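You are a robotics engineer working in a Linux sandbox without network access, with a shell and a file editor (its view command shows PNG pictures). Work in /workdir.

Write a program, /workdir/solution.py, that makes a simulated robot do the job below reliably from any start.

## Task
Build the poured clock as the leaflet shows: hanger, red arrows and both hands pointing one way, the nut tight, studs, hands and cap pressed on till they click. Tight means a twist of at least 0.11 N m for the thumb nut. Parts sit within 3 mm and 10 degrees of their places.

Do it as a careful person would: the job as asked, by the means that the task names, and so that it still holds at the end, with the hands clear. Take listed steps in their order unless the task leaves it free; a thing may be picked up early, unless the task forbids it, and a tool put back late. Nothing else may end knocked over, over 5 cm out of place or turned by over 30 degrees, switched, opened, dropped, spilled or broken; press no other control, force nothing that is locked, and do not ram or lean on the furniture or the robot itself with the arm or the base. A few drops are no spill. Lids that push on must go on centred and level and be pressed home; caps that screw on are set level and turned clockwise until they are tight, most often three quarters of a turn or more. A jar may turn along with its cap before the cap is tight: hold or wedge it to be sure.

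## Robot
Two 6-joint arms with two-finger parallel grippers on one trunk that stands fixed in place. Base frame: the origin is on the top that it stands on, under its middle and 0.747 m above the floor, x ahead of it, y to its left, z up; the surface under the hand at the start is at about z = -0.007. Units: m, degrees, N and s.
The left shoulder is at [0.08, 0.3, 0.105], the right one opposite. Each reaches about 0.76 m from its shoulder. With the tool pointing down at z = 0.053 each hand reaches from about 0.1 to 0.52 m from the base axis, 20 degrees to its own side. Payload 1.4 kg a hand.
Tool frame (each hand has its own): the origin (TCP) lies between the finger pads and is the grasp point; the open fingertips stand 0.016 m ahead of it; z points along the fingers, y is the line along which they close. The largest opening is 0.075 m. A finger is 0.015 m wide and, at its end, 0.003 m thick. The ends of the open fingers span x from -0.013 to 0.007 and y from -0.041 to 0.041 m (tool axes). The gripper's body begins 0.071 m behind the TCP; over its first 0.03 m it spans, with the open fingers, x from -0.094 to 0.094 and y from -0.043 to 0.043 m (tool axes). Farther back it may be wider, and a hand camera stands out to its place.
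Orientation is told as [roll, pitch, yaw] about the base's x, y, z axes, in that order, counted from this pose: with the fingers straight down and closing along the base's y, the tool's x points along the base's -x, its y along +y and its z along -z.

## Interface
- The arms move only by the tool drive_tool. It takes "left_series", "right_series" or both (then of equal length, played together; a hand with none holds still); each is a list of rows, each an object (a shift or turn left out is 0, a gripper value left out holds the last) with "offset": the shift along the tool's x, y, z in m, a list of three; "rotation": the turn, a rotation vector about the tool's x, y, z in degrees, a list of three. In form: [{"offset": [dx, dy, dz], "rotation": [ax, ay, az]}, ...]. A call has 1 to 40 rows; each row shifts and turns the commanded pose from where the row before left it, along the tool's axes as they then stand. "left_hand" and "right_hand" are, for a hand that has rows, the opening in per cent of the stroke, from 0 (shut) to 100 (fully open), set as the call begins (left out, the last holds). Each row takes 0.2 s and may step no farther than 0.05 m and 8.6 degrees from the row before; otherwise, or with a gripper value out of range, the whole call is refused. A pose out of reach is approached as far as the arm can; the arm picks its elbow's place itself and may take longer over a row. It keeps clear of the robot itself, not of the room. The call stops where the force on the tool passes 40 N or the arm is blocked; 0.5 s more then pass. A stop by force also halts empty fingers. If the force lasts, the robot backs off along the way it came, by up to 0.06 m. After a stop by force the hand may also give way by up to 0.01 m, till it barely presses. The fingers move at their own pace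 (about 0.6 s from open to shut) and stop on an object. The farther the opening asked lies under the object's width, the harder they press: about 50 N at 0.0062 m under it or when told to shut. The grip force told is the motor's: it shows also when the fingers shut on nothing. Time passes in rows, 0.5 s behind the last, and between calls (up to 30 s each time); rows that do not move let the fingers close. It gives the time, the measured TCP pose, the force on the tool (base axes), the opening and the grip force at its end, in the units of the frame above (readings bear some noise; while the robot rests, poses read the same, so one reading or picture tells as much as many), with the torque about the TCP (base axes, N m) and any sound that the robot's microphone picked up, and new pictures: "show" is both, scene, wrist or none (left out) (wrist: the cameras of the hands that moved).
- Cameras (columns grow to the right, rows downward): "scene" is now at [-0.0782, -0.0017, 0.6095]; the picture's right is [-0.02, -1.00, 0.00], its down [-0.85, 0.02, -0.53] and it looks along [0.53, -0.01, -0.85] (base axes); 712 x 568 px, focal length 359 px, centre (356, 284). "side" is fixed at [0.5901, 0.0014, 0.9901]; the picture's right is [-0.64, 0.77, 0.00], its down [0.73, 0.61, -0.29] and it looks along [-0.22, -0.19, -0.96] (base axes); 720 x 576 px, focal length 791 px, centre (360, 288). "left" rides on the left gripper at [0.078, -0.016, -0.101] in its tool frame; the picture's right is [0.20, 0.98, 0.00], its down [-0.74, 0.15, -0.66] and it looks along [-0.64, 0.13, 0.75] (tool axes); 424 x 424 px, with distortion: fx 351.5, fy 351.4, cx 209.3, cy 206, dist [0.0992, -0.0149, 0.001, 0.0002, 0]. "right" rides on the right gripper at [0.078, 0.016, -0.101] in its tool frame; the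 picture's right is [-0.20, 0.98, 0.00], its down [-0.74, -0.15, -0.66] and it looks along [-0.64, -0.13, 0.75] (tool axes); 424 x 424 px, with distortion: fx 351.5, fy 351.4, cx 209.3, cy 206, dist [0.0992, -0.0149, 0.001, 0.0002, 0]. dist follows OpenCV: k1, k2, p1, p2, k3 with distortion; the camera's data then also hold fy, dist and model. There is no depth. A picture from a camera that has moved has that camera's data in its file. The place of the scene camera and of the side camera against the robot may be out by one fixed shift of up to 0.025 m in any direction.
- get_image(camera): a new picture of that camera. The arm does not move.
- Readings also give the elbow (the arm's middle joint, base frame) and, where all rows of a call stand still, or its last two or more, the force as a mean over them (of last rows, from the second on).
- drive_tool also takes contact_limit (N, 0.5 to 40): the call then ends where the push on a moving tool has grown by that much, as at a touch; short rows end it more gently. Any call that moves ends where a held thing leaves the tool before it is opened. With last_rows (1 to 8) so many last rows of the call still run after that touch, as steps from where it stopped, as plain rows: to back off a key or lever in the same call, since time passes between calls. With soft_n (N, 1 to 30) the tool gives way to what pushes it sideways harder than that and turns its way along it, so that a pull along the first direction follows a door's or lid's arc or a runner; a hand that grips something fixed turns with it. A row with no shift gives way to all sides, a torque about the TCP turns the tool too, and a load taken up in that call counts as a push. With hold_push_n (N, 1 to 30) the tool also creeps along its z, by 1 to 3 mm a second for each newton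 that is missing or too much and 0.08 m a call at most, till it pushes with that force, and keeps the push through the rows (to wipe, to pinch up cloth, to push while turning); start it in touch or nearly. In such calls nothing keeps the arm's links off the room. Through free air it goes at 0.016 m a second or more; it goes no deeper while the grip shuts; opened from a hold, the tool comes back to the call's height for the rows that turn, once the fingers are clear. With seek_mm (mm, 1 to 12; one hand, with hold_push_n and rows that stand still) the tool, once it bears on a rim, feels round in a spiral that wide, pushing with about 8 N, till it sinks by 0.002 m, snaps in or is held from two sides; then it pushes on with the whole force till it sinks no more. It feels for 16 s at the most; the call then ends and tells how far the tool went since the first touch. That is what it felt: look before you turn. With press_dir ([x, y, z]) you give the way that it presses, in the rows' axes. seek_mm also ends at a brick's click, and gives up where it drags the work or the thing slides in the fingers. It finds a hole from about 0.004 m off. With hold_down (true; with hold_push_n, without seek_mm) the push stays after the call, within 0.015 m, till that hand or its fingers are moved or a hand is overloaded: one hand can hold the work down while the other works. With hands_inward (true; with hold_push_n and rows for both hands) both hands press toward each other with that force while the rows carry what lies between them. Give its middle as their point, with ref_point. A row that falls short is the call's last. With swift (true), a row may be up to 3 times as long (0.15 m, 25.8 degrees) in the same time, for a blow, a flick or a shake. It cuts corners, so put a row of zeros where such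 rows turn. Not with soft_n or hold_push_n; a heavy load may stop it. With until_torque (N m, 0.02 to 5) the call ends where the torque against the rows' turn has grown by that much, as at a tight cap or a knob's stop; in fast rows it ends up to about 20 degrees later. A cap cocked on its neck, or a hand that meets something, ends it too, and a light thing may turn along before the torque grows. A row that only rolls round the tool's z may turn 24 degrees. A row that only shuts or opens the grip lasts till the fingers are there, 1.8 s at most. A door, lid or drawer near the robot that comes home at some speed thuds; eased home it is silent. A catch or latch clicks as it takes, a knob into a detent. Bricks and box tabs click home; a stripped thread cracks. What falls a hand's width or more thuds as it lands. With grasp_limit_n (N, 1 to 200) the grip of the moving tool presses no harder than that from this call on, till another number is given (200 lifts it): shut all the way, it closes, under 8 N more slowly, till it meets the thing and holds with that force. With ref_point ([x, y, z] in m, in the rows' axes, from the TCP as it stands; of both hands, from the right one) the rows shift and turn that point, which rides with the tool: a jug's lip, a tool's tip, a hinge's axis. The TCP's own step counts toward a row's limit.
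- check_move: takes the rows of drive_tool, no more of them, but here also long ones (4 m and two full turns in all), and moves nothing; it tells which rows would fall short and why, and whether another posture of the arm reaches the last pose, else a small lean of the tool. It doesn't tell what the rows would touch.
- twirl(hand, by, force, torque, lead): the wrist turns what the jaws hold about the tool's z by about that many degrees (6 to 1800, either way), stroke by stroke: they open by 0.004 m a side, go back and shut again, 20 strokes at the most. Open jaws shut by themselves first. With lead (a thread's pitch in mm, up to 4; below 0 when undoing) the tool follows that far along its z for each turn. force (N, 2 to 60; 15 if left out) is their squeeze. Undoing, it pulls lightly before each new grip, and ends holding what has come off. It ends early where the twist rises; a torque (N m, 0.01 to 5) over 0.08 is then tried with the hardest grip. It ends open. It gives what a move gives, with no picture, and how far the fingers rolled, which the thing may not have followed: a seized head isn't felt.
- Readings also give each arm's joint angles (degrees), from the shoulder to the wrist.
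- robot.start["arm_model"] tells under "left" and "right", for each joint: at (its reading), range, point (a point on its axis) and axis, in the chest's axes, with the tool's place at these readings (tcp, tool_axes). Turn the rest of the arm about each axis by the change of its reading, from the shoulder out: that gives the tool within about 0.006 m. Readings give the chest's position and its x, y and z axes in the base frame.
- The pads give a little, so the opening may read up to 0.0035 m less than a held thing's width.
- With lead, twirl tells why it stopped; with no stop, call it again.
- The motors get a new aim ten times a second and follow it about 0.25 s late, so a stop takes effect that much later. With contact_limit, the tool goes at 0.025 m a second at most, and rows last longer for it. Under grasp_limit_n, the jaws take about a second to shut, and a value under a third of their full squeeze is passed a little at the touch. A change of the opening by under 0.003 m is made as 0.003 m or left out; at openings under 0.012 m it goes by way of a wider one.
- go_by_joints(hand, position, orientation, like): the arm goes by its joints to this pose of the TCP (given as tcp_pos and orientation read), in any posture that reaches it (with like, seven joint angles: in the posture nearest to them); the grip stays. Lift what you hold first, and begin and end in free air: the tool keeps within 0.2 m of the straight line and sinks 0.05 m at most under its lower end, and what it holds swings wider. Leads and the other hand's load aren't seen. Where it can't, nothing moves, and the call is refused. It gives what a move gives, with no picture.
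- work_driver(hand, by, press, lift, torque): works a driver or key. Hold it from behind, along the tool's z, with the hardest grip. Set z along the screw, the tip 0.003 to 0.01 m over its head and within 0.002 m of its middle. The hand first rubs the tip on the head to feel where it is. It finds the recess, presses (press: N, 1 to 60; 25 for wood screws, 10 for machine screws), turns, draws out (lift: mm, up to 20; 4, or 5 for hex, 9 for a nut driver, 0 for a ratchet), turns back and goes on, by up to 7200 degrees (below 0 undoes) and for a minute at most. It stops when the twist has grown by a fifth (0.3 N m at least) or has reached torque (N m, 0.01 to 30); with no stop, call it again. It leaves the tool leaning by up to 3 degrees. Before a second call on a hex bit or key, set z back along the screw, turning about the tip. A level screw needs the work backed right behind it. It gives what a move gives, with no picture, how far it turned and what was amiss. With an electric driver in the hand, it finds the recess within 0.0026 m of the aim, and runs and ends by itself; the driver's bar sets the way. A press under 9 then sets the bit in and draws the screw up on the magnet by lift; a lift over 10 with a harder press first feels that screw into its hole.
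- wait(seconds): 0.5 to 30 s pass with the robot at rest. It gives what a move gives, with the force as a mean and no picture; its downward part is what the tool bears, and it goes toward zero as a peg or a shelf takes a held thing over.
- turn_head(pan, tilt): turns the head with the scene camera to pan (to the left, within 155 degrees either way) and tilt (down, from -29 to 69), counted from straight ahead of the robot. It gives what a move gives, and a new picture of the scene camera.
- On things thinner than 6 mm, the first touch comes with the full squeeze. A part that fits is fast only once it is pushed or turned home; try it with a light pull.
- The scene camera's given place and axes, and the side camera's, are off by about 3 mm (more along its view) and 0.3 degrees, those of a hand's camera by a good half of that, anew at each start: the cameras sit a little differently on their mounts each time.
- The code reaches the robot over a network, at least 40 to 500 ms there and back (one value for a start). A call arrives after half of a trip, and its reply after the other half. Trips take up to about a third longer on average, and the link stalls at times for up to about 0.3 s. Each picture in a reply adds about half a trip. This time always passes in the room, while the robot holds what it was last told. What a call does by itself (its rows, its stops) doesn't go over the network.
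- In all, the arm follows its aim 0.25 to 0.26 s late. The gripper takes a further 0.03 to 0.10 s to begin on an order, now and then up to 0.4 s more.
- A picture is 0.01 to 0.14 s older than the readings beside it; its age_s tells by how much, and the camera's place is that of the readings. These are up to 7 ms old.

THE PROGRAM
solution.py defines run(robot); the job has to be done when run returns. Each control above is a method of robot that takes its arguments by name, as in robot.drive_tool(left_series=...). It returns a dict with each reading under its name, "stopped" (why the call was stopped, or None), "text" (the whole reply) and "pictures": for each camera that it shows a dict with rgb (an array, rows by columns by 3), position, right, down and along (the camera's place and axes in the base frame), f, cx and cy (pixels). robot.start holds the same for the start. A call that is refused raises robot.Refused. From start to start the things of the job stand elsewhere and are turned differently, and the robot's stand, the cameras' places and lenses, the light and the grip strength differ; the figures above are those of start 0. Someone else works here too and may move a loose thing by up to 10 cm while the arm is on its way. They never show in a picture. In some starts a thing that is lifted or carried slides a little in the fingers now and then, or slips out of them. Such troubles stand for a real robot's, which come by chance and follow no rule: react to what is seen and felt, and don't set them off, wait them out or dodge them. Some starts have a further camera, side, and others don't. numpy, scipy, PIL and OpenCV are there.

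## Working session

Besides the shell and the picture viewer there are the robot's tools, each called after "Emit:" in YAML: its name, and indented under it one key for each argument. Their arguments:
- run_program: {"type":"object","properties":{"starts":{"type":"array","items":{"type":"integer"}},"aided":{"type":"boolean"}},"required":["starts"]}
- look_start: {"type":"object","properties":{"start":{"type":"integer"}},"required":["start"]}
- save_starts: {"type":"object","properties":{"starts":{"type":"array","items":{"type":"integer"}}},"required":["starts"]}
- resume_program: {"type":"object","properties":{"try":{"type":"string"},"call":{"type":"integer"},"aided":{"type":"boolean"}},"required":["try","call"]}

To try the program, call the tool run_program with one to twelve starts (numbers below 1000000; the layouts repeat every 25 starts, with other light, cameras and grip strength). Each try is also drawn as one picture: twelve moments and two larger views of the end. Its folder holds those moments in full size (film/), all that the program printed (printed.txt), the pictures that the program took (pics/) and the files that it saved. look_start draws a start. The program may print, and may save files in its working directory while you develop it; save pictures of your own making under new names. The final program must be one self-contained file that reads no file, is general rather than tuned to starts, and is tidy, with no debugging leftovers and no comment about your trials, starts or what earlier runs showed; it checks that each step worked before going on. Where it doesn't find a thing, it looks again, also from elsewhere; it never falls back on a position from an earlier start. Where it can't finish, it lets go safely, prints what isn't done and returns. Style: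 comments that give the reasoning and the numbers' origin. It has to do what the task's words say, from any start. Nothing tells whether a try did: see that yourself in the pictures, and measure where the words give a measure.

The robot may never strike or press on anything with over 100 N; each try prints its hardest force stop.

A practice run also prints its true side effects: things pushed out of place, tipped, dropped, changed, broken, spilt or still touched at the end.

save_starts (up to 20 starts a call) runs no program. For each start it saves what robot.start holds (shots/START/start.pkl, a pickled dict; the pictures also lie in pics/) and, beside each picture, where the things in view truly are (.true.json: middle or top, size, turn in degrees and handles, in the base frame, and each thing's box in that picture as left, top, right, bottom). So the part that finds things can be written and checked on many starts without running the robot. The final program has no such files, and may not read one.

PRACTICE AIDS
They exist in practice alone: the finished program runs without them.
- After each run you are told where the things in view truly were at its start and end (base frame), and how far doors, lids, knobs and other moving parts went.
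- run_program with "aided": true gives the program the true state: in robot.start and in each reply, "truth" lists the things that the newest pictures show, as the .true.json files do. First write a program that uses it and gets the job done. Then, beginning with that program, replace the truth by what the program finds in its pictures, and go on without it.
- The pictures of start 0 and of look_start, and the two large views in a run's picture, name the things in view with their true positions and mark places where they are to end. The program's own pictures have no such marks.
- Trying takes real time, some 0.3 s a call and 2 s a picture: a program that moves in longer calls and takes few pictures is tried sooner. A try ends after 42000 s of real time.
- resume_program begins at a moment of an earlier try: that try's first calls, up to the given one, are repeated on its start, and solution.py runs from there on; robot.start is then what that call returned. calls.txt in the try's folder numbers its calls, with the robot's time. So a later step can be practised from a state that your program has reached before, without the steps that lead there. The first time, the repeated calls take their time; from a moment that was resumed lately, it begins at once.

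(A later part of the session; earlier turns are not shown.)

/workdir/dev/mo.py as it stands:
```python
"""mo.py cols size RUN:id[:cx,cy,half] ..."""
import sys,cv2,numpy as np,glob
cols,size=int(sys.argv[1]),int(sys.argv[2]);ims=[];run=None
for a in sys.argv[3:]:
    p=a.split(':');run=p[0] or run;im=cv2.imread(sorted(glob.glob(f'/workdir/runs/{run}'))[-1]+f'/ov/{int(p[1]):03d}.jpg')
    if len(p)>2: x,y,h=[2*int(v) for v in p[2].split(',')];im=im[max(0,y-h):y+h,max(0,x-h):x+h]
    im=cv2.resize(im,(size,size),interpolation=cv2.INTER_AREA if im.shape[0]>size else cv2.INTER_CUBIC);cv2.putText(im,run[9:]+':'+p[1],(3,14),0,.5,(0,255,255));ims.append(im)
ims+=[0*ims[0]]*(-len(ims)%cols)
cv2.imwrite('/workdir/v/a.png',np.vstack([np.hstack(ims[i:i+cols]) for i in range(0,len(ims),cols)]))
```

```bash
cd /workdir/runs/089_start128 && grep -n "^==" log.txt | tail -8; awk '/== put hour hand/{f=1} f' log.txt | awk '/== put minute hand/{print;exit} {print}' | cut -c1-210
```

```text
797:== held hour hand call 591 real 1894s cpu 70s
824:== put hour hand call 610 real 1959s cpu 72s
838:== held minute hand call 619 real 1973s cpu 73s
853:== put minute hand call 634 real 1994s cpu 74s
867:== held minute hand call 644 real 2008s cpu 75s
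890:== put minute hand call 660 real 2061s cpu 77s
904:== held cap call 669 real 2073s cpu 78s
925:== put cap call 684 real 2122s cpu 80s
== put hour hand call 610 real 1959s cpu 72s
plan minute hand right lean 40 way 24 tip 0 cost 8.8 pick 1.0 7 stations
  c611 r 17r at [ 649.7 -271.1   59.6] lag [ 3.8 -0.6 -0.1] F [-2. -0. -0.] op 34.0 {'right_hand': 45.333333333333336}  
   p223:  minu(122 0.98 0.9 m1.8) boar(53 0.85 0.8 m2.4)
  c613 r 3r at [ 652.5 -270.    40.4] lag [-0.8 -0.  -4. ] F [0. 1. 0.] op 25.7 {'right_hand': 34.666666666666664}  
   p224:  minu(138 0.92 0.8 m2.2) boar(83 0.69 0.6 m2.5)
  c615 r 2r at [ 652.1 -270.3   29.9] lag [-0.5  0.3 -3.8] F [ 1. -1.  1.] op 25.7   
   p225:  minu(127 0.94 0.6 m1.4) boar(105 0.69 0.8 m1.8) boar!(107 0.58 0.8 m0.7)
   miss [-0.16  0.63 -0.53]
  c617 r 3r at [ 652.8 -269.6   28.2] lag [-0.4  0.   2.8] F [-5.  0. -0.] op 13.2 {'grasp_limit_n': 200, 'right_hand': 0.0}  
  c618 r 6r at [ 653.3 -270.1   58.1] lag [0.6 0.6 7.2] F [-5. -1. -1.] op 12.9   
   p226:  minu(120 0.71 0.7 m6.7) minu(114 0.96 0.7 m2.1)* boar(63 0.92 0.8 m0.4)
   in hand [ 0.57  1.99  0.54  0.54  2.31 -9.55]
   TRUE minute hand [ 621. -290.   45.] z [41. 48.] yaw 120.0 tilt 3 | est [ 629.5 -285.2   45.1] yaw 118.9 tilt 3.5
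== held minute hand call 619 real 1973s cpu 73s
  c622 r 15r at [ 308.9 -471.9   28.7] lag [-1.2  1.2  3. ] F [ 1. -1. -0.] op 12.9   
   p227:  boar(200 0.88 0.6 m0.9) minu(116 0.94 0.7 m0.6)
  c624 r 2r at [ 308.1 -470.3   17.4] lag [-0.9  0.7  0.4] F [-0.  1.  0.] op 12.9   
   p228:  boar(188 0.87 0.6 m0.6) minu(116 0.94 0.7 m0.8)
   miss [ 0.32 -0.35  1.48]
  c626 r 2r at [ 308.3 -470.6   12.4] lag [-0.9  1.2 -1.6] F [0. 1. 2.] op 12.9   
  c627 r 2r at [ 309.8 -471.3   12.1] lag [-2.6  1.9 -4.2] F [0. 0. 3.] op 12.9   
  c628 r 2r at [ 311.4 -472.    11.8] lag [-4.4  2.5 -6.7] F [-1. -1.  6.] op 12.9   
   touch 0.6
  c629 r 2r at [ 312.1 -472.1   12. ] lag [-1.8  0.7 -0.9] F [ 0. -0. -0.] op 12.9   
  c630 r 3r at [ 310.7 -467.8   12.1] lag [ 0.2 -3.6 -1.2] F [-1. -0.  3.] op 27.7 {'right_hand': 37.333333333333336}  
  c633 r 6r at [ 310.5 -467.6   43.4] lag [ 0.8 -0.2  4.1] F [-0. -0. -1.] op 27.7   
   p229:  boar(204 0.73 0.4 m1.2) boar(198 0.87 0.4 m0.8)* minu(112 0.98 0.9 m2.4)
   TRUE minute hand [ 281. -493.   -2.] z [-6.  1.] yaw 123.0 tilt 0 | est [ 287.4 -487.4   -2.1] yaw 122.7 tilt 0.2
== put minute hand call 634 real 1994s cpu 74s
```

```bash
cd /workdir/runs/089_start129 && grep -n "^==" log.txt | tail -9; awk '/plan hour hand/{f=1} f' log.txt | awk '/== held minute hand/{print;exit} {print}' | cut -c1-210 | head -120
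```

```text
767:== put stud call 559 real 1563s cpu 69s
781:== held stud call 568 real 1573s cpu 70s
807:== put stud call 587 real 1627s cpu 72s
839:== held hour hand call 608 real 1647s cpu 75s
867:== put hour hand call 626 real 1695s cpu 77s
909:== held minute hand call 656 real 1736s cpu 81s
936:== put minute hand call 674 real 1785s cpu 83s
950:== held cap call 688 real 1798s cpu 84s
988:== put cap call 714 real 1892s cpu 87s
plan hour hand right lean 46 way 22 tip 0 cost 4.8 pick 1.6 1 stations
  c588 r 9r at [ 697.8 -370.7   55.8] lag [ 0.1  0.1 -1.4] F [4. 0. 1.] op 33.5 {'right_hand': 45.333333333333336}  
   p215:  minu(117 0.92 0.9 m0.7) hour(107 0.98 0.0 m0.8) hour(108 0.98 0.0 m0.5) boar(93 0.68 0.7 m1.7) boar!(95 0.60 0.7 m0.5)
  c590 r 3r at [ 698.  -369.2   39.3] lag [0.8 0.5 2. ] F [ 2. -0.  0.] op 25.7 {'right_hand': 34.666666666666664}  
   p216:  boar(127 0.61 0.8 m1.7) boar!(129 0.60 0.5 m1.4) minu(103 0.96 0.8 m1.2) hour(93 0.92 0.0 m0.7) hour(93 0.92 0.0 m0.4)
  c592 r 2r at [ 699.  -369.8   31.2] lag [-0.8  1.2 -6. ] F [ 2. -1.  0.] op 25.7   
   p217:  boar(122 0.75 0.8 m1.1) boar(126 0.83 0.8 m1.1) hour(88 0.88 0.0 m2.7) hour(90 0.90 0.0 m1.7) minu(94 0.98 0.6 m1.2)
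   miss [-0.22  1.73 -2.55]
  c594 r 2r at [ 698.  -369.9   29.8] lag [ 0.6  1.9 -2.7] F [-3.  0. -0.] op 25.7   
   p218:  boar(119 0.67 0.8 m0.6) boar(121 0.80 0.8 m0.9)* hour(91 0.91 0.0 m1.7) hour(91 0.93 0.0 m0.8) minu(88 0.98 0.8 m0.5)
   miss [ 1.85  1.04 -1.56]
  c596 r 2r at [ 700.9 -363.7   28.5] lag [ 0.1  1.2 -2.1] F [-4.  0. -0.] op 25.7   
   p219:  boar(99 0.77 0.8 m0.8) boar(99 0.76 0.8 m0.5) minu(92 0.99 0.8 m0.8) hour(89 0.98 0.0 m0.6) hour(90 0.98 0.0 m0.3)
   miss [-0.75 -3.17 -0.69]
  c598 r 2r at [ 700.5 -363.7   28.6] lag [ 0.3 -0.3 -2. ] F [-9.  2. -0.] op 25.7   
   p220:  boar(103 0.81 0.8 m1.1) boar(103 0.81 0.8 m0.7) hour(90 0.93 0.0 m1.0) hour(90 0.93 0.0 m0.4) minu(91 0.98 0.7 m0.4)
   miss [-0.09 -2.91 -0.5 ]
  c600 r 2r at [ 700.5 -365.6   29.1] lag [ 0.  -0.1 -2.9] F [0. 0. 1.] op 25.7   
   p221:  boar(101 0.78 0.8 m1.9) boar(102 0.77 0.8 m1.0) minu(92 0.97 0.7 m0.5) hour(90 0.96 0.0 m0.5) hour(90 0.94 0.0 m0.1)
   miss [-0.49 -2.89 -0.41]
  c602 r 2r at [ 700.5 -365.    28.6] lag [ 0.3 -1.1 -0.9] F [-1. -0. -0.] op 25.7   
   p222:  boar(100 0.79 0.8 m1.5) boar(99 0.82 0.8 m0.7) minu(93 0.98 0.8 m0.9) hour(89 0.94 0.0 m0.5) hour(89 0.94 0.0 m0.2)
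   miss [-0.45 -2.8  -0.21]
  c604 r 2r at [ 700.1 -365.    26.5] lag [ 0.5 -1.8  2.9] F [ 6. -1.  0.] op 25.7   
   p223:  boar(104 0.83 0.8 m1.1) minu(86 0.98 0.6 m0.8) hour(83 0.95 0.1 m1.0) hour(83 0.94 0.1 m0.5)
   miss [ 0.2  -2.4   2.29]
  c606 r 3r at [ 699.9 -363.9   27.4] lag [ 0.8 -0.9  0.1] F [-0.  1. -0.] op 13.2 {'grasp_limit_n': 200, 'right_hand': 0.0}  
  c607 r 6r at [ 699.7 -363.    55.9] lag [0.5 1.1 1.6] F [ 6. -1. -1.] op 13.0   
   p224:  minu(112 1.00 0.9 m1.0) boar(85 0.89 0.8 m1.1) hour(75 0.84 0.1 m3.2) hour(79 0.76 0.1 m1.6)
   in hand [-1.45  0.62  1.41  1.66 -1.79  0.57]
   TRUE hour hand [ 696. -383.   43.] z [39. 47.] yaw 150.0 tilt 2 | est [ 694.4 -377.8   44.4] yaw 138.0 tilt 2.5
== held hour hand call 608 real 1647s cpu 75s
  c609 r 18r at [ 534.9 -194.1   96.4] lag [2.3 2.7 0.8] F [-2.  0.  0.] op 13.0   
   p225:  dial(114 0.86 0.9 m1.0) thum(89 0.98 0.7 m1.4) hour(76 0.86 -0.3 m0.9) move(48 0.71 0.5 m1.5) stud(41 0.98 0.5 m0.7) stud(34 1.00 0.4 m0.3) stee!(20 0.40 0.5 m0.3) stud(17 0.88 0.8 m1.1)
  c611 r 3r at [ 536.5 -193.8   85.7] lag [-0.9  1.9 -1.5] F [ 1. -1.  1.] op 13.0   
   p226:  dial(118 0.81 0.7 m1.0) dial(118 0.83 0.7 m0.5) thum(86 0.98 0.2 m0.7) hour(76 0.88 -0.5 m0.5) move!(50 0.68 0.5 m1.2) stud(42 0.95 0.6 m0.5) stud(35 1.00 0.4 m0.5) stud(29 0.93 0.7 m1.3) stee!(19 0.2
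   miss [-0.56  1.15 -2.55]
  c613 r 2r at [ 535.1 -192.7   80.9] lag [0.2 1.  2.5] F [2. 1. 1.] op 13.0   
   p227:  dial(121 0.83 0.7 m0.8) hour(76 0.88 -0.3 m0.6) thum(73 0.99 0.1 m0.9) move(43 0.72 0.5 m1.2) stud(40 0.95 0.5 m0.7) stud(34 1.00 0.5 m0.7) stud(27 0.96 0.5 m0.4) stee!(21 0.48 0.5 m0.2)
   miss [ 1.02 -0.05  2.38]
  c615 r 5r at [ 536.7 -192.2   72.6] lag [-1.7  0.5 -5.1] F [ 1. -1.  1.] op 13.0   
   p228:  dial(118 0.86 0.7 m0.7) hour(75 0.97 -0.2 m0.6) thum(66 0.98 0.1 m0.7) stud(37 0.92 0.5 m1.2) stud(35 0.94 0.8 m0.8) stud(34 1.00 0.6 m0.3) move!(31 0.68 0.5 m0.7) stud(23 0.91 0.9 m1.4) stee(21 0.81 
   off [ 1.02  0.77 12.52]
  c617 r 5r at [ 536.6 -191.6   65.8] lag [-2.1 -0.3 -6.6] F [-4. -1.  0.] op 13.0   
   p229:  dial(102 0.79 0.6 m1.3) dial(104 0.82 0.6 m0.4) hour(73 0.88 -0.2 m0.4) thum(70 0.97 -0.0 m0.3) thum(70 0.97 -0.0 m0.2) stud(41 0.93 0.6 m0.5) stud(40 0.93 0.7 m2.1) stud(38 1.00 0.9 m1.5) move!(32 0.
   off [1.22 0.91 6.36]
  c619 r 5r at [ 536.7 -192.1   65.8] lag [ -2.6  -0.5 -11.9] F [ 1. -1.  3.] op 13.0   
   p230:  dial(103 0.81 0.6 m1.2) dial(103 0.84 0.6 m0.6) hour(74 0.88 -0.3 m0.4) thum(66 0.94 -0.0 m0.4) thum(66 0.94 -0.0 m0.2) stud(40 0.93 0.7 m1.2) stud(40 0.93 0.6 m0.4) stud(37 1.00 0.9 m1.4) move!(30 0.
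   off [1.03 0.79 6.2 ]
  c621 r 12r at [ 536.  -193.9   60. ] lag [ -6.1  -2.3 -13.1] F [-2.  1.  2.] op 13.0   {'heard': 'snap'}
   off ~
   p231:  dial(99 0.79 0.6 m1.3) dial(100 0.79 0.6 m0.6) hour(71 0.83 -0.0 m0.8) hour!(72 0.50 0.0 m2.2) thum(69 0.97 -0.0 m1.0) thum(69 0.97 -0.0 m0.6) stud!(52 0.63 0.8 m1.9) stud(51 0.92 0.8 m1.2)* stud(46 0
   off [ 1.02  0.07 -0.09]
   press 2 True 106
  c623 r 4r at [ 536.8 -192.6   60.7] lag [1.5 1.7 3.2] F [ 0. -1. -1.] op 13.0   
  c624 r 3r at [ 536.8 -193.    60.7] lag [-0.5  0.1 -0.8] F [ 1.  1. -1.] op 28.1 {'right_hand': 37.333333333333336}  
  c625 r 9r at [ 536.6 -192.1  107.3] lag [0.3 0.3 2.2] F [-2. -0. -1.] op 28.1   
   p232:  hour(106 0.96 0.1 m3.8) dial(97 0.93 0.8 m0.5) stud(42 0.98 0.7 m0.7) stud(33 1.00 0.5 m0.7) thum(34 0.91 0.8 m0.4) move(26 0.81 0.5 m0.5)
   TRUE hour hand [ 551. -200.   47.] z [44. 51.] yaw -130.0 tilt 0 | est [ 550.5 -197.4   47.9] yaw -129.1 tilt 0.3
== put hour hand call 626 real 1695s cpu 77s
plan minute hand right lean 40 way 26 tip 3 cost 26.6 pick 18.0 7 stations
plan pull [-41.55   6.16   0.  ] 42.0 2.099779974060979
  c627 r 23r at [ 576.1 -406.3   52.3] lag [ 1.6 -2.6 -1.3] F [-2.  0. -1.] op 42.9 {'right_hand': 57.333333333333336}  
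   p233:  boar(325 0.82 0.9 m2.5) minu(84 0.79 0.9 m2.6) minu(85 0.76 0.9 m2.1)
  c629 r 3r at [ 575.5 -406.5   32.7] lag [-0.1 -1.7 -0. ] F [ 0.  0. -0.] op 35.1 {'right_hand': 46.666666666666664}  
   p234:  boar(305 0.81 0.9 m1.7) boar(304 0.83 0.9 m0.4) minu(73 0.90 0.9 m0.7)
  c631 r 2r at [ 575.6 -406.4   22.5] lag [-1.2 -1.5 -5. ] F [ 0. -1.  0.] op 35.1   
   p235:  boar(294 0.75 0.9 m1.0) boar(293 0.75 0.7 m0.5) minu(60 0.87 0.9 m0.3)
   miss [-0.59 -0.96 -0.99]
  c633 r 3r at [ 576.  -405.9   22.2] lag [ 0.  -0.4 -0.8] F [1. 0. 1.] op 24.0 {'grasp_limit_n': 7, 'right_hand': 0.0}  
  c634 r 18r at [ 539.4 -400.    22.3] lag [-5.2  1.4  0.5] F [ 2. -1. -0.] op 23.8 {'grasp_limit_n': 25, 'right_hand': 0.0}  
  c635 r 2r at [ 539.5 -399.6   22.1] lag [-0.2  1.2 -3.1] F [-1. -0. -1.] op 23.8   
  c636 r 3r at [ 539.4 -400.1   22.4] lag [-0.2 -0.1 -0.7] F [-0.  0. -0.] op 34.8 {'right_hand': 46.666666666666664}  
  c637 r 8r at [ 539.6 -400.4   62.4] lag [ 0.1 -0.2  4. ] F [ 2. -1. -1.] op 34.8   
  c638 r 7r at [ 527.9 -407.6  130.3] lag [ 0.9 -0.5 -1. ] F [ 3. -0.  0.] op 74.8 {'right_hand': 100.0}  
   p236:  boar(442 0.93 0.9 m0.9) minu(93 0.96 1.0 m1.7)
plan minute hand right lean 44 way 22 tip 0 cost 6.4 pick 2.3 1 stations
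  c640 r 10r at [ 693.7 -392.8   60.5] lag [ 2.  -1.1 -2.4] F [-2.  1. -1.] op 35.4 {'right_hand': 45.333333333333336}  
   p237:  minu(141 0.99 1.0 m1.6) boar(73 0.89 0.7 m1.4)
  c642 r 3r at [ 698.8 -397.5   40.3] lag [-0.3  1.5 -5.9] F [ 0. -0. -0.] op 27.5 {'right_hand': 34.666666666666664}  
   p238:  minu(126 1.00 0.8 m0.9) boar(92 0.65 0.7 m0.4) boar(91 0.66 0.7 m0.4)
  c644 r 2r at [ 697.2 -397.2   23.9] lag [2.1 2.  6.4] F [ 2. -1.  1.] op 27.5   
   p239:  boar(122 0.66 0.7 m1.3) boar(122 0.66 0.7 m0.5) minu(116 0.93 0.5 m0.7)
   miss [2.35 1.77 5.21]
  c646 r 2r at [ 697.9 -395.6   24.5] lag [1.7 1.7 4. ] F [ 0. -0. -0.] op 27.5   
   p240:  boar(123 0.67 0.7 m0.8) boar(114 0.68 0.7 m0.7) minu(112 0.96 0.6 m0.7)
   miss [1.64 0.61 4.88]
  c648 r 2r at [ 700.  -396.2   32.4] lag [ 0.3  2.5 -1.2] F [-9.  2. -2.] op 27.5   
   p241:  minu(126 0.98 0.6 m0.2) boar!(93 0.60 0.5 m1.2) boar!(93 0.63 0.5 m0.4)
   miss [-0.74  0.88 -3.39]
  c650 r 2r at [ 700.6 -394.8   31.3] lag [-1.   2.  -3.5] F [-2. -1.  0.] op 27.5   
   p242:  minu(121 0.99 0.6 m0.7) boar(95 0.67 0.5 m0.6) boar(94 0.67 0.5 m0.5)
   miss [-1.32  0.34 -1.89]
  c652 r 2r at [ 700.6 -395.5   29.4] lag [-0.3  2.   2.4] F [ 2. -1.  0.] op 27.5   
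   p243:  minu(121 0.98 0.6 m0.4) boar!(100 0.63 0.5 m0.2) boar(100 0.64 0.5 m0.2)
   miss [-1.01  0.33 -0.12]
  c654 r 3r at [ 699.9 -395.8   31. ] lag [-0.4  0.2 -1. ] F [-1.  0.  0.] op 13.5 {'grasp_limit_n': 200, 'right_hand': 0.0}  
  c655 r 6r at [ 696.8 -395.1   62.6] lag [ 0.1 -0.4  1.6] F [-2. -0.  0.] op 13.8   
   p244:  minu(116 0.96 0.6 m1.8) boar(55 0.84 0.8 m1.7)
   in hand [ 0.    0.64 -0.36  0.08 -0.51 -0.23]
   TRUE minute hand [ 684. -420.   52.] z [48. 55.] yaw 136.0 tilt 0 | est [ 683.1 -418.    52.7] yaw 136.8 tilt 1.6
== held minute hand call 656 real 1736s cpu 81s
```

```bash
cd /workdir/runs/089_start128 && sed -n 853,892p log.txt | cut -c1-200; cd /workdir/dev; ./E mo.py 3 500 089_start129:223 :224 :225 :228 :231 :232
```

```text
== put minute hand call 634 real 1994s cpu 74s
plan minute hand right lean 0 way 12 tip 0 cost 2.3 pick 1.0 1 stations
  c636 r 21r at [ 312.4 -471.7   42.4] lag [ 0.4 -0.5 -0.1] F [-0.  1. -1.] op 33.7 {'right_hand': 45.333333333333336}  
   p230:  minu(118 0.96 0.9 m1.0)
  c638 r 3r at [ 312.7 -471.7   22.9] lag [-0.6  0.5 -3. ] F [ 0. -1.  0.] op 25.7 {'right_hand': 34.666666666666664}  
   p231:  minu(101 0.97 0.9 m0.8)
  c640 r 2r at [ 312.2 -471.4   12.3] lag [-0.   0.2 -2.5] F [ 0. -0. -1.] op 25.7   
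   p232:  minu(98 0.95 0.9 m0.5)
   miss [ 1.11 -0.64  0.3 ]
  c642 r 3r at [ 312.6 -472.1   12.3] lag [ 0.1 -0.2 -0.2] F [ 2. -2.  2.] op 13.2 {'grasp_limit_n': 200, 'right_hand': 0.0}  
  c643 r 5r at [ 312.8 -473.    36.8] lag [ 0.6 -0.2  3.9] F [ 2. -1.  0.] op 13.2   
   p233:  minu(51 0.84 0.8 m2.4)
   in hand [-0.34  1.15  0.38  0.22  0.01 -0.54]
   TRUE minute hand [ 284. -499.   22.] z [19. 25.] yaw 136.0 tilt 0 | est [ 287.4 -488.1   22.9] yaw 121.9 tilt 0.4
== held minute hand call 644 real 2008s cpu 75s
  c645 r 33r at [ 318.2 -212.9  100.5] lag [ 0.8 -0.2 -1.7] F [ 1. -1.  1.] op 13.2   
   p234:  dial(158 0.96 0.8 m1.2) hour(70 0.91 0.5 m0.7) hold(70 0.80 0.6 m1.8) thum(64 0.91 0.6 m0.5) puck!(54 0.57 0.9 m5.1) puck(51 0.71 0.9 m1.7) minu(53 0.89 0.9 m0.7) stud(38 0.92 0.7 m0.6) stud
  c647 r 3r at [ 318.5 -213.4   86.1] lag [ 1.  -0.1 -2.1] F [-1. -1. -0.] op 13.2   
   p235:  dial(163 0.95 0.8 m1.0) hold(63 0.89 0.8 m1.7) thum(60 0.92 0.6 m0.4) hour(54 0.78 0.3 m0.6) hour(55 0.78 0.3 m0.2) minu(52 0.87 0.9 m0.4) puck!(48 0.60 0.9 m4.5) puck!(46 0.59 0.8 m1.9) stu
   miss [ 1.59  0.3  -0.35]
  c649 r 2r at [ 318.5 -213.9   86.2] lag [ 2.2  0.9 -0.1] F [-1. -1. -1.] op 13.2   
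   p236:  dial(164 0.89 0.8 m0.9) hold(63 0.94 0.8 m1.4) thum(60 0.92 0.6 m0.4) minu(52 0.85 0.9 m0.4) hour(50 0.90 0.3 m0.5) hour(54 0.91 0.3 m0.2) puck!(48 0.56 0.8 m5.0) puck(46 0.67 0.8 m2.1) stud
   miss [0.99 0.35 0.18]
  c651 r 5r at [ 320.6 -212.4   76.6] lag [-1.1 -0.4 -2.3] F [ 0.  1. -0.] op 13.2   
   p237:  dial(157 0.94 0.8 m0.8) hold(59 0.93 0.8 m1.4) thum(57 0.89 0.8 m0.6) minu(52 0.83 0.9 m0.3) puck(43 0.67 0.8 m4.0) puck(41 0.68 0.8 m2.1) hour(41 0.85 0.3 m0.4) hour(42 0.88 0.2 m0.3) stud(
   off [0.64 1.11 7.21]
  c653 r 5r at [ 320.  -212.6   70.2] lag [-0.7 -0.1 -5.1] F [0. 1. 4.] op 12.9   
   p238:  dial(159 0.94 0.8 m0.7) hold(58 0.88 0.7 m1.0) thum(50 0.88 0.9 m0.8) minu(49 0.78 0.9 m0.3) minu(60 0.95 0.9 m1.9)* stud(44 0.95 0.8 m0.1) stud(37 0.97 0.6 m0.3) puck!(37 0.65 0.5 m2.1) puc
   off [0.13 0.3  0.75]
  c655 r 5r at [ 319.9 -212.9   70.3] lag [-0.7  0.8 -3.5] F [-1. -0.  2.] op 12.9   
  c656 r 5r at [ 319.7 -212.1   68.7] lag [ -3.4   2.6 -11.5] F [-3. -1.  7.] op 12.9   {'heard': 'snap'}
   press 8 True 52
  c657 r 4r at [ 320.6 -213.3   69.6] lag [ 0.6 -0.4  3.1] F [-1.  1. -1.] op 12.9   
  c658 r 3r at [ 320.3 -212.7   69.4] lag [-0.3 -0.   0.9] F [ 0.  0. -0.] op 28.1 {'right_hand': 37.333333333333336}  
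  c659 r 8r at [ 322.7 -213.3  112.2] lag [-0.7 -0.3  3.2] F [-1.  0.  0.] op 28.1   
   p239:  dial(155 0.92 0.8 m1.0) minu(125 0.94 0.9 m1.0) hold(71 0.85 0.5 m1.0) thum(59 0.93 0.8 m0.5) hour(56 0.89 0.1 m0.5) hour(56 0.91 0.1 m0.5) puck!(55 0.64 0.9 m3.3) puck(55 0.71 0.9 m1.6) stu
   TRUE minute hand [ 327. -193.   55.] z [52. 58.] yaw -30.0 tilt 0 | est [ 335.1 -187.3   55.4] yaw -30.5 tilt 0.2
== put minute hand call 660 real 2061s cpu 77s
plan cap right lean 4 way 5 tip 0 cost 1.3 pick 0.3 1 stations
  c661 r 8r at [292.9 -39.1  44.1] lag [-0.4  2.3 -0.9] F [-1. -1. -1.] op 31.0 {'right_hand': 41.333333333333336}  
```

View /workdir/v/a.png

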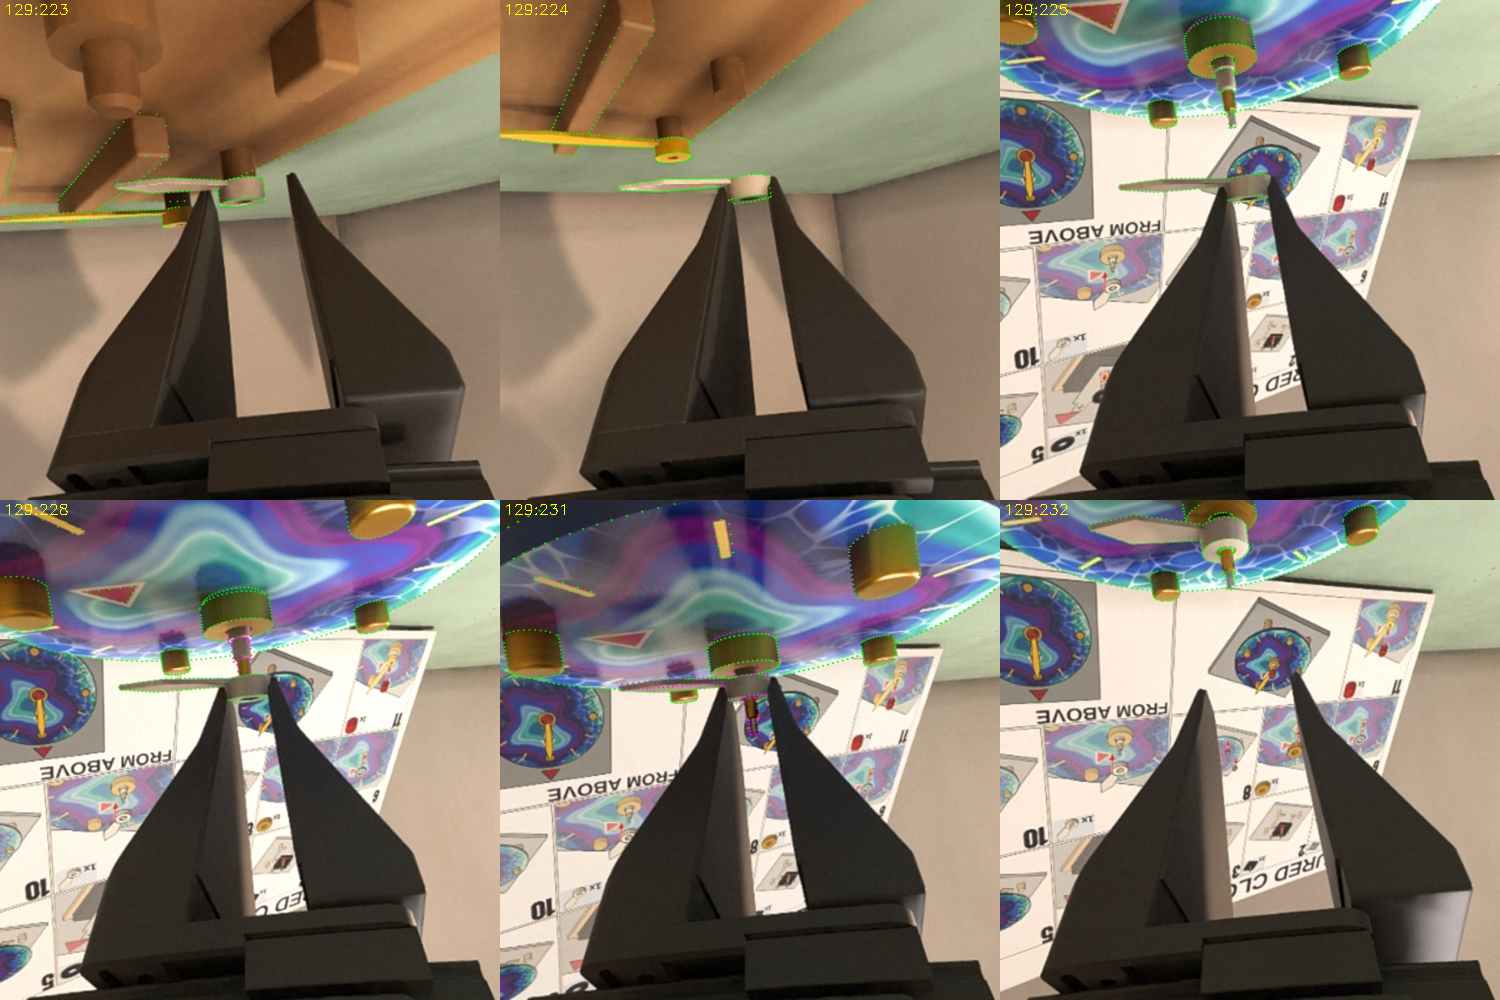

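```bash
cd /workdir/src && sed -n 66,222p f_world.py; sed -n 185,302p d_vision.py
```

```text
    def fit(self, picture, thing, span=99):
        """Fits one thing near where it is believed to be. Gives how well it fits, or 0 if it
        is not seen there; the belief changes only with a good fit."""
        belief = self.belief
        mean, cov, blockers = belief.mean, belief.cov, self.placed()
        outline = Outline(picture, thing, blockers)
        if (count := len(outline.edges)) < 16:
            return 0
        riders = (Outline(picture, other, blockers) for other in blockers if other.rests_on(thing))
        change = rough_fit(outline, riders, self.random, span)
        if np.any(change):
            belief.mean = mean + change
            outline = Outline(picture, thing, self.placed())
        merit = 0
        if len(outline.edges) >= 16:
            share = fine_fit(outline, mean) * min(1, 1.15 * len(outline.edges) / count)
            colour = outline.colour_share()
            # Clutter puts an edge under a third of the points by chance, and under more of few.
            needed = 0.65 + 1.3 / np.sqrt(len(outline.edges))
            held = isinstance(thing.parent, Arm)        # then it is there, whatever is behind it
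            mirrors = thing.name in ("hanger", "steel washer")     # these take on any colour
            merit = share + 0.3 * min(max(colour, 0.5) if held or mirrors else colour, 0.6)
            merit *= merit > needed - 0.05 * held
            log_fit(picture, outline, share, colour, merit, mean, cov)  #dev
        if not merit:
            belief.mean, belief.cov = mean, cov
        return merit

    def give_leeway(self, thing):
        """Allows for a thing having been nudged, or having slid in the fingers, unnoticed."""
        yaw = 0 if thing.name in ROUND else 6
        if isinstance(thing.parent, Arm):       # it pivots between the pads, and slides up or down
            pads = thing.parent.pose @ shift(z=12)
            thing.loosen([0.5, 0.2, 0.5, 2 * DEG, 6 * DEG, 2 * DEG], pads)
            thing.loosen(doubt(0, 2 * (thing.name != "dial"), 0, yaw * thing.name.endswith("hand")),
                         upright(thing.pose))
        elif thing is self.sought:              # it may lie tipped over an edge
            thing.loosen(doubt(5, 3, 6, 2 * yaw), upright(thing.pose))
        elif thing.parent is self.table or thing.name in KNOBS and thing.parent.name == "board":
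            thing.loosen(doubt(3, 1.5 * (thing.name in KNOBS), 0, yaw / 2, thing.local))
        elif thing.name == "dial":              # it takes the movement along, hidden under it
            thing.parent.loosen(doubt(0.4))
            thing.loosen(doubt(0.1, 0, 0, yaw))
        else:                                   # the holder's brackets keep the movement's turn
            thing.loosen(doubt(0.4, 0, 0, yaw * (thing.name != "movement")))

    def track(self, picture, thing, edges, biggest):
        """Fits a thing where it is believed to be. Unless that fits well, it is also tried
        within its leeway, and left there if that fits clearly better. Gives the merit."""
        belief = self.belief
        before = belief.mean, belief.cov
        merit = self.fit(picture, thing)
        edge_on = thing.name == "dial" and thing.parent is picture.camera.parent
        if merit < 1 and edges > 30 and not edge_on:
            first, (belief.mean, belief.cov) = (belief.mean, belief.cov), before
            self.give_leeway(thing)
            if biggest and edges > 100 and isinstance(arm := picture.camera.parent, Arm):
                belief.fade(arm.play, 1, 2.5 * PLAY)    # it may be the arm, in a posture new to it
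            least = 0 if isinstance(thing.parent, Arm) else 0.8 + 1.3 / np.sqrt(edges)
            if (second := self.fit(picture, thing)) > max(merit + 0.1, least):
                DEV.line += "*"  #dev
                return second
            belief.mean, belief.cov = first
        return merit

    def observe(self, picture, names=SHAPES.keys() - {"leaflet"}):
        """Fits the things in the picture, the biggest first. Gives those it saw."""
        log_picture(self, picture)  #dev
        blockers, merits = self.placed(), {}
        sizes = {thing: len(Outline(picture, thing, blockers).edges)
                 for thing in blockers if thing.name in names}
        for thing in sorted(sizes, key=sizes.get, reverse=True):
            # A thing has not moved if something much bigger on it was just seen in its place.
            pinned = any(merit >= 1 and other.rests_on(thing) and sizes[other] > 1.5 * sizes[thing]
                         for other, merit in merits.items())
            if sizes[thing] >= 16:
                merits[thing] = (self.fit(picture, thing) if pinned
                                 else self.track(picture, thing, sizes[thing], not merits))
        return {thing for thing in merits if merits[thing]}

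    def spots_of(self, thing):
        """The colour spots of a thing and, with less weight, of what lies on it."""
        return np.concatenate([
            np.c_[apply(part.within(thing), part.shape.spots[:, :3]),
                  part.shape.spots[:, 3:] * [1, 1 if part is thing else 0.25]]
            for part in self.things if part is thing or part.rests_on(thing)])

    def guesses(self, picture, thing, z):
        """Upright poses at the height z whose colours suit the picture, the best first."""
        spots = self.spots_of(thing)
        size = norm(thing.shape.corners[:, :2], axis=1).max()
        view = inv(picture.camera.pose)
        scale = picture.focal[0] / (picture.camera.pose[2, 3] - z) / 1.3      # pixels a mm
        stride = int(np.clip(size * scale / 5, 2, 16))
        blur = 1 if stride < 3 else 2 if stride < 8 else 4
        places = picture.on_level(grid(*(np.arange(4, n - 4, stride) for n in picture.size)), z)
        if not self.on_top(places).any():
            return []
        places = twist(np.pad(places[self.on_top(places)], [(0, 0), (0, 3)]))
        turns = turn(Z, np.arange(0, 360, 5) * DEG)
        merit = np.max([picture.colour_match(view @ places @ each, spots, blur)
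                        for each in turns[::9]], 0)
        poses = places[np.argsort(-merit)[:60]] @ turns[:, None]
        for step in (0.12, 0.05, 0.02, 0):          # each turn finds its own best place
            merit = picture.colour_match(view @ poses, spots, blur if step > 0.03 else 1)
            best = poses[np.arange(len(turns)), merit.argmax(1)]
            nudges = grid(range(-2, 3), range(-2, 3)) * step * min(size, 100)
            poses = twist(np.pad(nudges, [(0, 0), (0, 4)])) @ best[:, None]
        merit = merit.max(1)
        peaks = np.flatnonzero(merit >= np.max([np.roll(merit, k) for k in range(-4, 5)], 0))
        return [best[k] for k in peaks[np.argsort(-merit[peaks])][:4] if merit[k] > 0.25]

    def try_poses(self, picture, thing, choices, favours=0.0):
        """Keeps the (parent, local pose, doubt) that fits the picture best, if any does.
        Gives the merit of each, 0 where it does not fit."""
        before = thing.parent, thing.local, self.belief.mean, self.belief.cov
        merits, result = np.zeros(len(choices)), before
        for k, (choice, favour) in enumerate(zip(choices, merits + favours)):
            self.belief.mean, self.belief.cov = before[2:]
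            thing.put(*choice)
            if merit := self.fit(picture, thing, 5):
                merit += favour + (picture.cover(thing) / 100 if thing.name in KNOBS else 1.6 *
                                   picture.colour_match(thing.within(picture.camera),
                                                        self.spots_of(thing), 0))
                DEV.line += f"={merit:.2f}"  #dev
            if merit > merits.max():
                result = *choice[:2], self.belief.mean, self.belief.cov
            merits[k] = merit
        thing.parent, thing.local, self.belief.mean, self.belief.cov = result
        return merits

    def find(self, picture, thing):
        """Looks all over the picture for a thing that stands on the table or on the puck."""
        log_picture(self, picture)  #dev
        floor = self.table.pose
        z = floor[2, 3] + (35.2 if thing.name == "dial" else 0)
        sigmas = doubt(40, 2, 1, 15) if thing.name == "leaflet" else doubt(40, 0.1, 0.1, 15)
        choices = [(self.table, inv(floor) @ pose, sigmas)
                   for pose in self.guesses(picture, thing, z)]
        return (self.try_poses(picture, thing, choices) > 0).any()

    def read_arrow(self, picture, thing):
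        """Outlines repeat as a thing turns; a close picture of its red arrow settles its turn."""
        if thing.name not in ("dial", "movement"):
            return True
        arrow = thing.shape.spots[thing.shape.spots[:, 3] == RED]
        angles = np.arange(0, 360, 3 if thing.name == "dial" else 90) * DEG
        merit = picture.colour_match(thing.within(picture.camera) @ turn(Z, angles), arrow, 1)
        if merit.max() < 0.4 * arrow[:, 4].sum():
            return False
        if merit[0] < 0.8 * merit.max():
            thing.hand_over(thing.parent, turn(Z, angles[merit.argmax()]))
            thing.loosen(doubt(0.5, 0, 0, 3))
            return bool(self.fit(picture, thing))
        return True
            enter = np.where(start > 0, np.where(end > 0, 9, cut), 0).max(1)
            leave = np.where(end > 0, np.where(start > 0, -9, cut), 1).min(1)
            out[near] |= enter < leave
    return out


class Outline:
    """The edge points and colour spots of a thing that a picture should show."""

    def __init__(self, picture, thing, blockers):
        self.picture, self.thing = picture, thing
        pose, eye = thing.pose, picture.camera.pose[:3, 3]
        # A held thing lies partly before the fingers, so their mask won't do for it.
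        masked = thing.parent is not picture.camera.parent
        blockers = [(other.shape, place) for other, place in blockers.items()
                    if other is not thing or len(thing.shape.solids) > 1]
        if not masked and thing.shape.solids:
            blockers.append((thing.parent.shape, thing.parent.pose))
        edges = thing.shape.edges
        sight = apply(inv(pose), eye[None]) - edges[:, :3]
        left, right = (sight * edges[:, 6:9]).sum(1) > 0, (sight * edges[:, 9:12]).sum(1) > 0
        plain = (sight * (edges[:, 6:9] + edges[:, 9:12])).sum(1) > 0.7 * norm(sight, axis=1)
        edges = edges[(left ^ right) | (plain & (edges[:, 12] > 0))]    # not at a grazing angle
        self.by_tint = thing.name in KNOBS and masked and thing.root.name != "holder"
        if self.by_tint:                # only the silhouette counts
            beside = apply(pose, edges[:, :3] + 0.2 * (edges[:, 6:9] + edges[:, 9:12]))
            edges = edges[~hidden(2 * beside - eye, eye, [(thing.shape, pose)])]
        pixels = picture.project(apply(thing.within(picture.camera), edges[:, :3]))
        # Points closer than 2.5 pixels would tell the same.
        keep = np.unique(np.floor(pixels / 2.5) @ [1, 1e4], return_index=True)[1]
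        keep = keep[picture.shows(pixels[keep], masked)]
        self.edges = edges[keep][~hidden(apply(pose, edges[keep, :3]), eye, blockers)]
        spots = thing.shape.spots[:None if len(self.edges) else 0]
        if thing.name in KNOBS:         # its spots lie inside it
            blockers = [blocker for blocker in blockers if blocker[0] is not thing.shape]
        self.spots = spots[~hidden(apply(pose, spots[:, :3]), eye, blockers)]

    def trace(self, pose):
        """Pixels and normals of the edge points, and the pixels' slopes for the thing's twist."""
        points, project = self.edges[:, :3], self.picture.project
        pixels = project(apply(pose, points))
        along = project(apply(pose, points + 0.01 * self.edges[:, 3:6])) - pixels
        normals = along[:, ::-1] * [1, -1] / (norm(along, axis=1, keepdims=True) + 1e-12)
        slopes = (project(apply(pose @ twist(1e-5 * np.eye(6)), points)) - pixels) / 1e-5
        return pixels, normals, np.moveaxis(slopes, 0, -1)

    def colour_share(self):
        """How well the spots in view have their colours; a half if there are none."""
        pose = self.thing.within(self.picture.camera)
        spots = self.spots[self.picture.shows(self.picture.project(apply(pose, self.spots[:, :3])))]
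        return ((self.picture.colour_match(pose, spots, 0) + 0.05)
                / (np.maximum(spots[:, 4], 0).sum() + 0.1))


def rough_fit(outline, riders, random, span):
    """Where the doubt spans several pixels, tries poses drawn from it against ever less
    blurred edges and colours, within some span (mm and degrees). What rides on the thing
    helps. Gives the change of the mean."""
    picture, thing = outline.picture, outline.thing
    pose, slopes = thing.seen_from(picture.camera)
    cov = slopes @ thing.belief.cov @ slopes.T + np.diag(doubt(0.01, 0.01, 0.01, 0.01) ** 2)
    root = np.linalg.cholesky(inv(inv(cov) + np.diag(doubt(span, 99, 99, span) ** -2)))
    flow = outline.trace(pose)[2].reshape(-1, 6) @ root / np.sqrt(len(outline.edges))
    _, sizes, modes = np.linalg.svd(flow, full_matrices=False)
    if sizes[0] < 1.2:
        return 0
    modes = modes @ root.T
    points, normals, spots = [], [], []
    parts = [outline] + [rider for rider in riders if len(rider.edges)]
    for part in parts:
        local = part.thing.within(thing)
        points.append(apply(local, part.edges[:, :3]))
        normals.append(part.trace(pose @ local)[1])
        spots.append(np.c_[apply(local, part.spots[:, :3]), part.spots[:, 3:]])
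    points, normals, spots = (np.concatenate(a) for a in (points, normals, spots))
    some = random.permutation(len(points))[:160]
    count = int(np.clip(40 * np.prod(np.hypot(1, sizes / 6)), 300, 2500))
    draws = random.normal(0, 1.3, (count, 6))
    draws[0] = 0
    for blur in (7, 4, 4, 2, 2, 1)[0 if sizes[0] > 12 else 2 if sizes[0] > 4 else 3:]:
        poses = pose @ twist(draws @ modes)
        pixels = picture.project(apply(poses, points[some]))
        merit = (picture.along_edge(pixels, normals[some], blur).mean(1) * (1 + 1.2 * blur)
                 + picture.colour_match(poses, spots, blur) / (1 + len(parts))
                 - 0.004 * (draws ** 2).sum(1))
        best = draws[np.argsort(-merit)[:count // 30]]
        nudge = random.normal(0, 1, (count // 2, 6)) / np.hypot(1.5, sizes / (0.5 * blur))
        draws = np.r_[best, np.resize(best, nudge.shape) + nudge]
    return thing.belief.cov @ slopes.T @ inv(cov) @ (best[0] @ modes)


def fine_fit(outline, prior):
    """Pulls the outline onto the picture's edges, as an iterated Kalman update from the mean
    prior. Gives the share of the points that then lie on an edge."""
    picture, thing, belief = outline.picture, outline.thing, outline.thing.belief
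    for reach in (4, 3, 2, 1.5):
        pose, slopes = thing.seen_from(picture.camera)
        pixels, normals, flow = outline.trace(pose)
        if outline.by_tint:
            offsets, strength = picture.tint_edges(thing.name, pixels, normals, reach)
        else:
            offsets, strength = picture.nearest_edges(pixels, normals, reach)
        rows = np.einsum("nk,nkj->nj", normals, flow)
        misses = offsets + rows @ slopes @ (belief.mean - prior)
        # Blur makes a thing look 0.3 pixels bigger or smaller; that is not taken for distance.
        swell = ((pixels - pixels.mean(0)) * normals).sum(1)
        swell *= 0.3 / (swell.std() + abs(swell.mean()) + 1e-6)
        left = offsets
        for _ in range(3):
            # Edges are found within 0.4 pixels, but only some 60 of them err independently.
            weights = strength / (1 + (left / (0.25 * reach)) ** 2) / (1 + len(rows) / 60) / 0.16
            system = np.c_[swell, rows, misses] * np.sqrt(weights)[:, None]
            small = np.linalg.qr(np.r_[system, np.eye(1, 8), np.zeros((7, 8))], mode="r")[1:7, 1:]
            change = belief.gain(small[:, :6] @ slopes) @ small[:, 6]
            left = misses - rows @ slopes @ change
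        belief.mean = prior + change
    belief.mean = prior
    belief.update(small[:, :6] @ slopes, small[:, 6])
```

```bash
cd /workdir/dev; ./E mo.py 3 500 089_start128:232 :233 :234 :236 :238 :239
```

```text
(no output)
```

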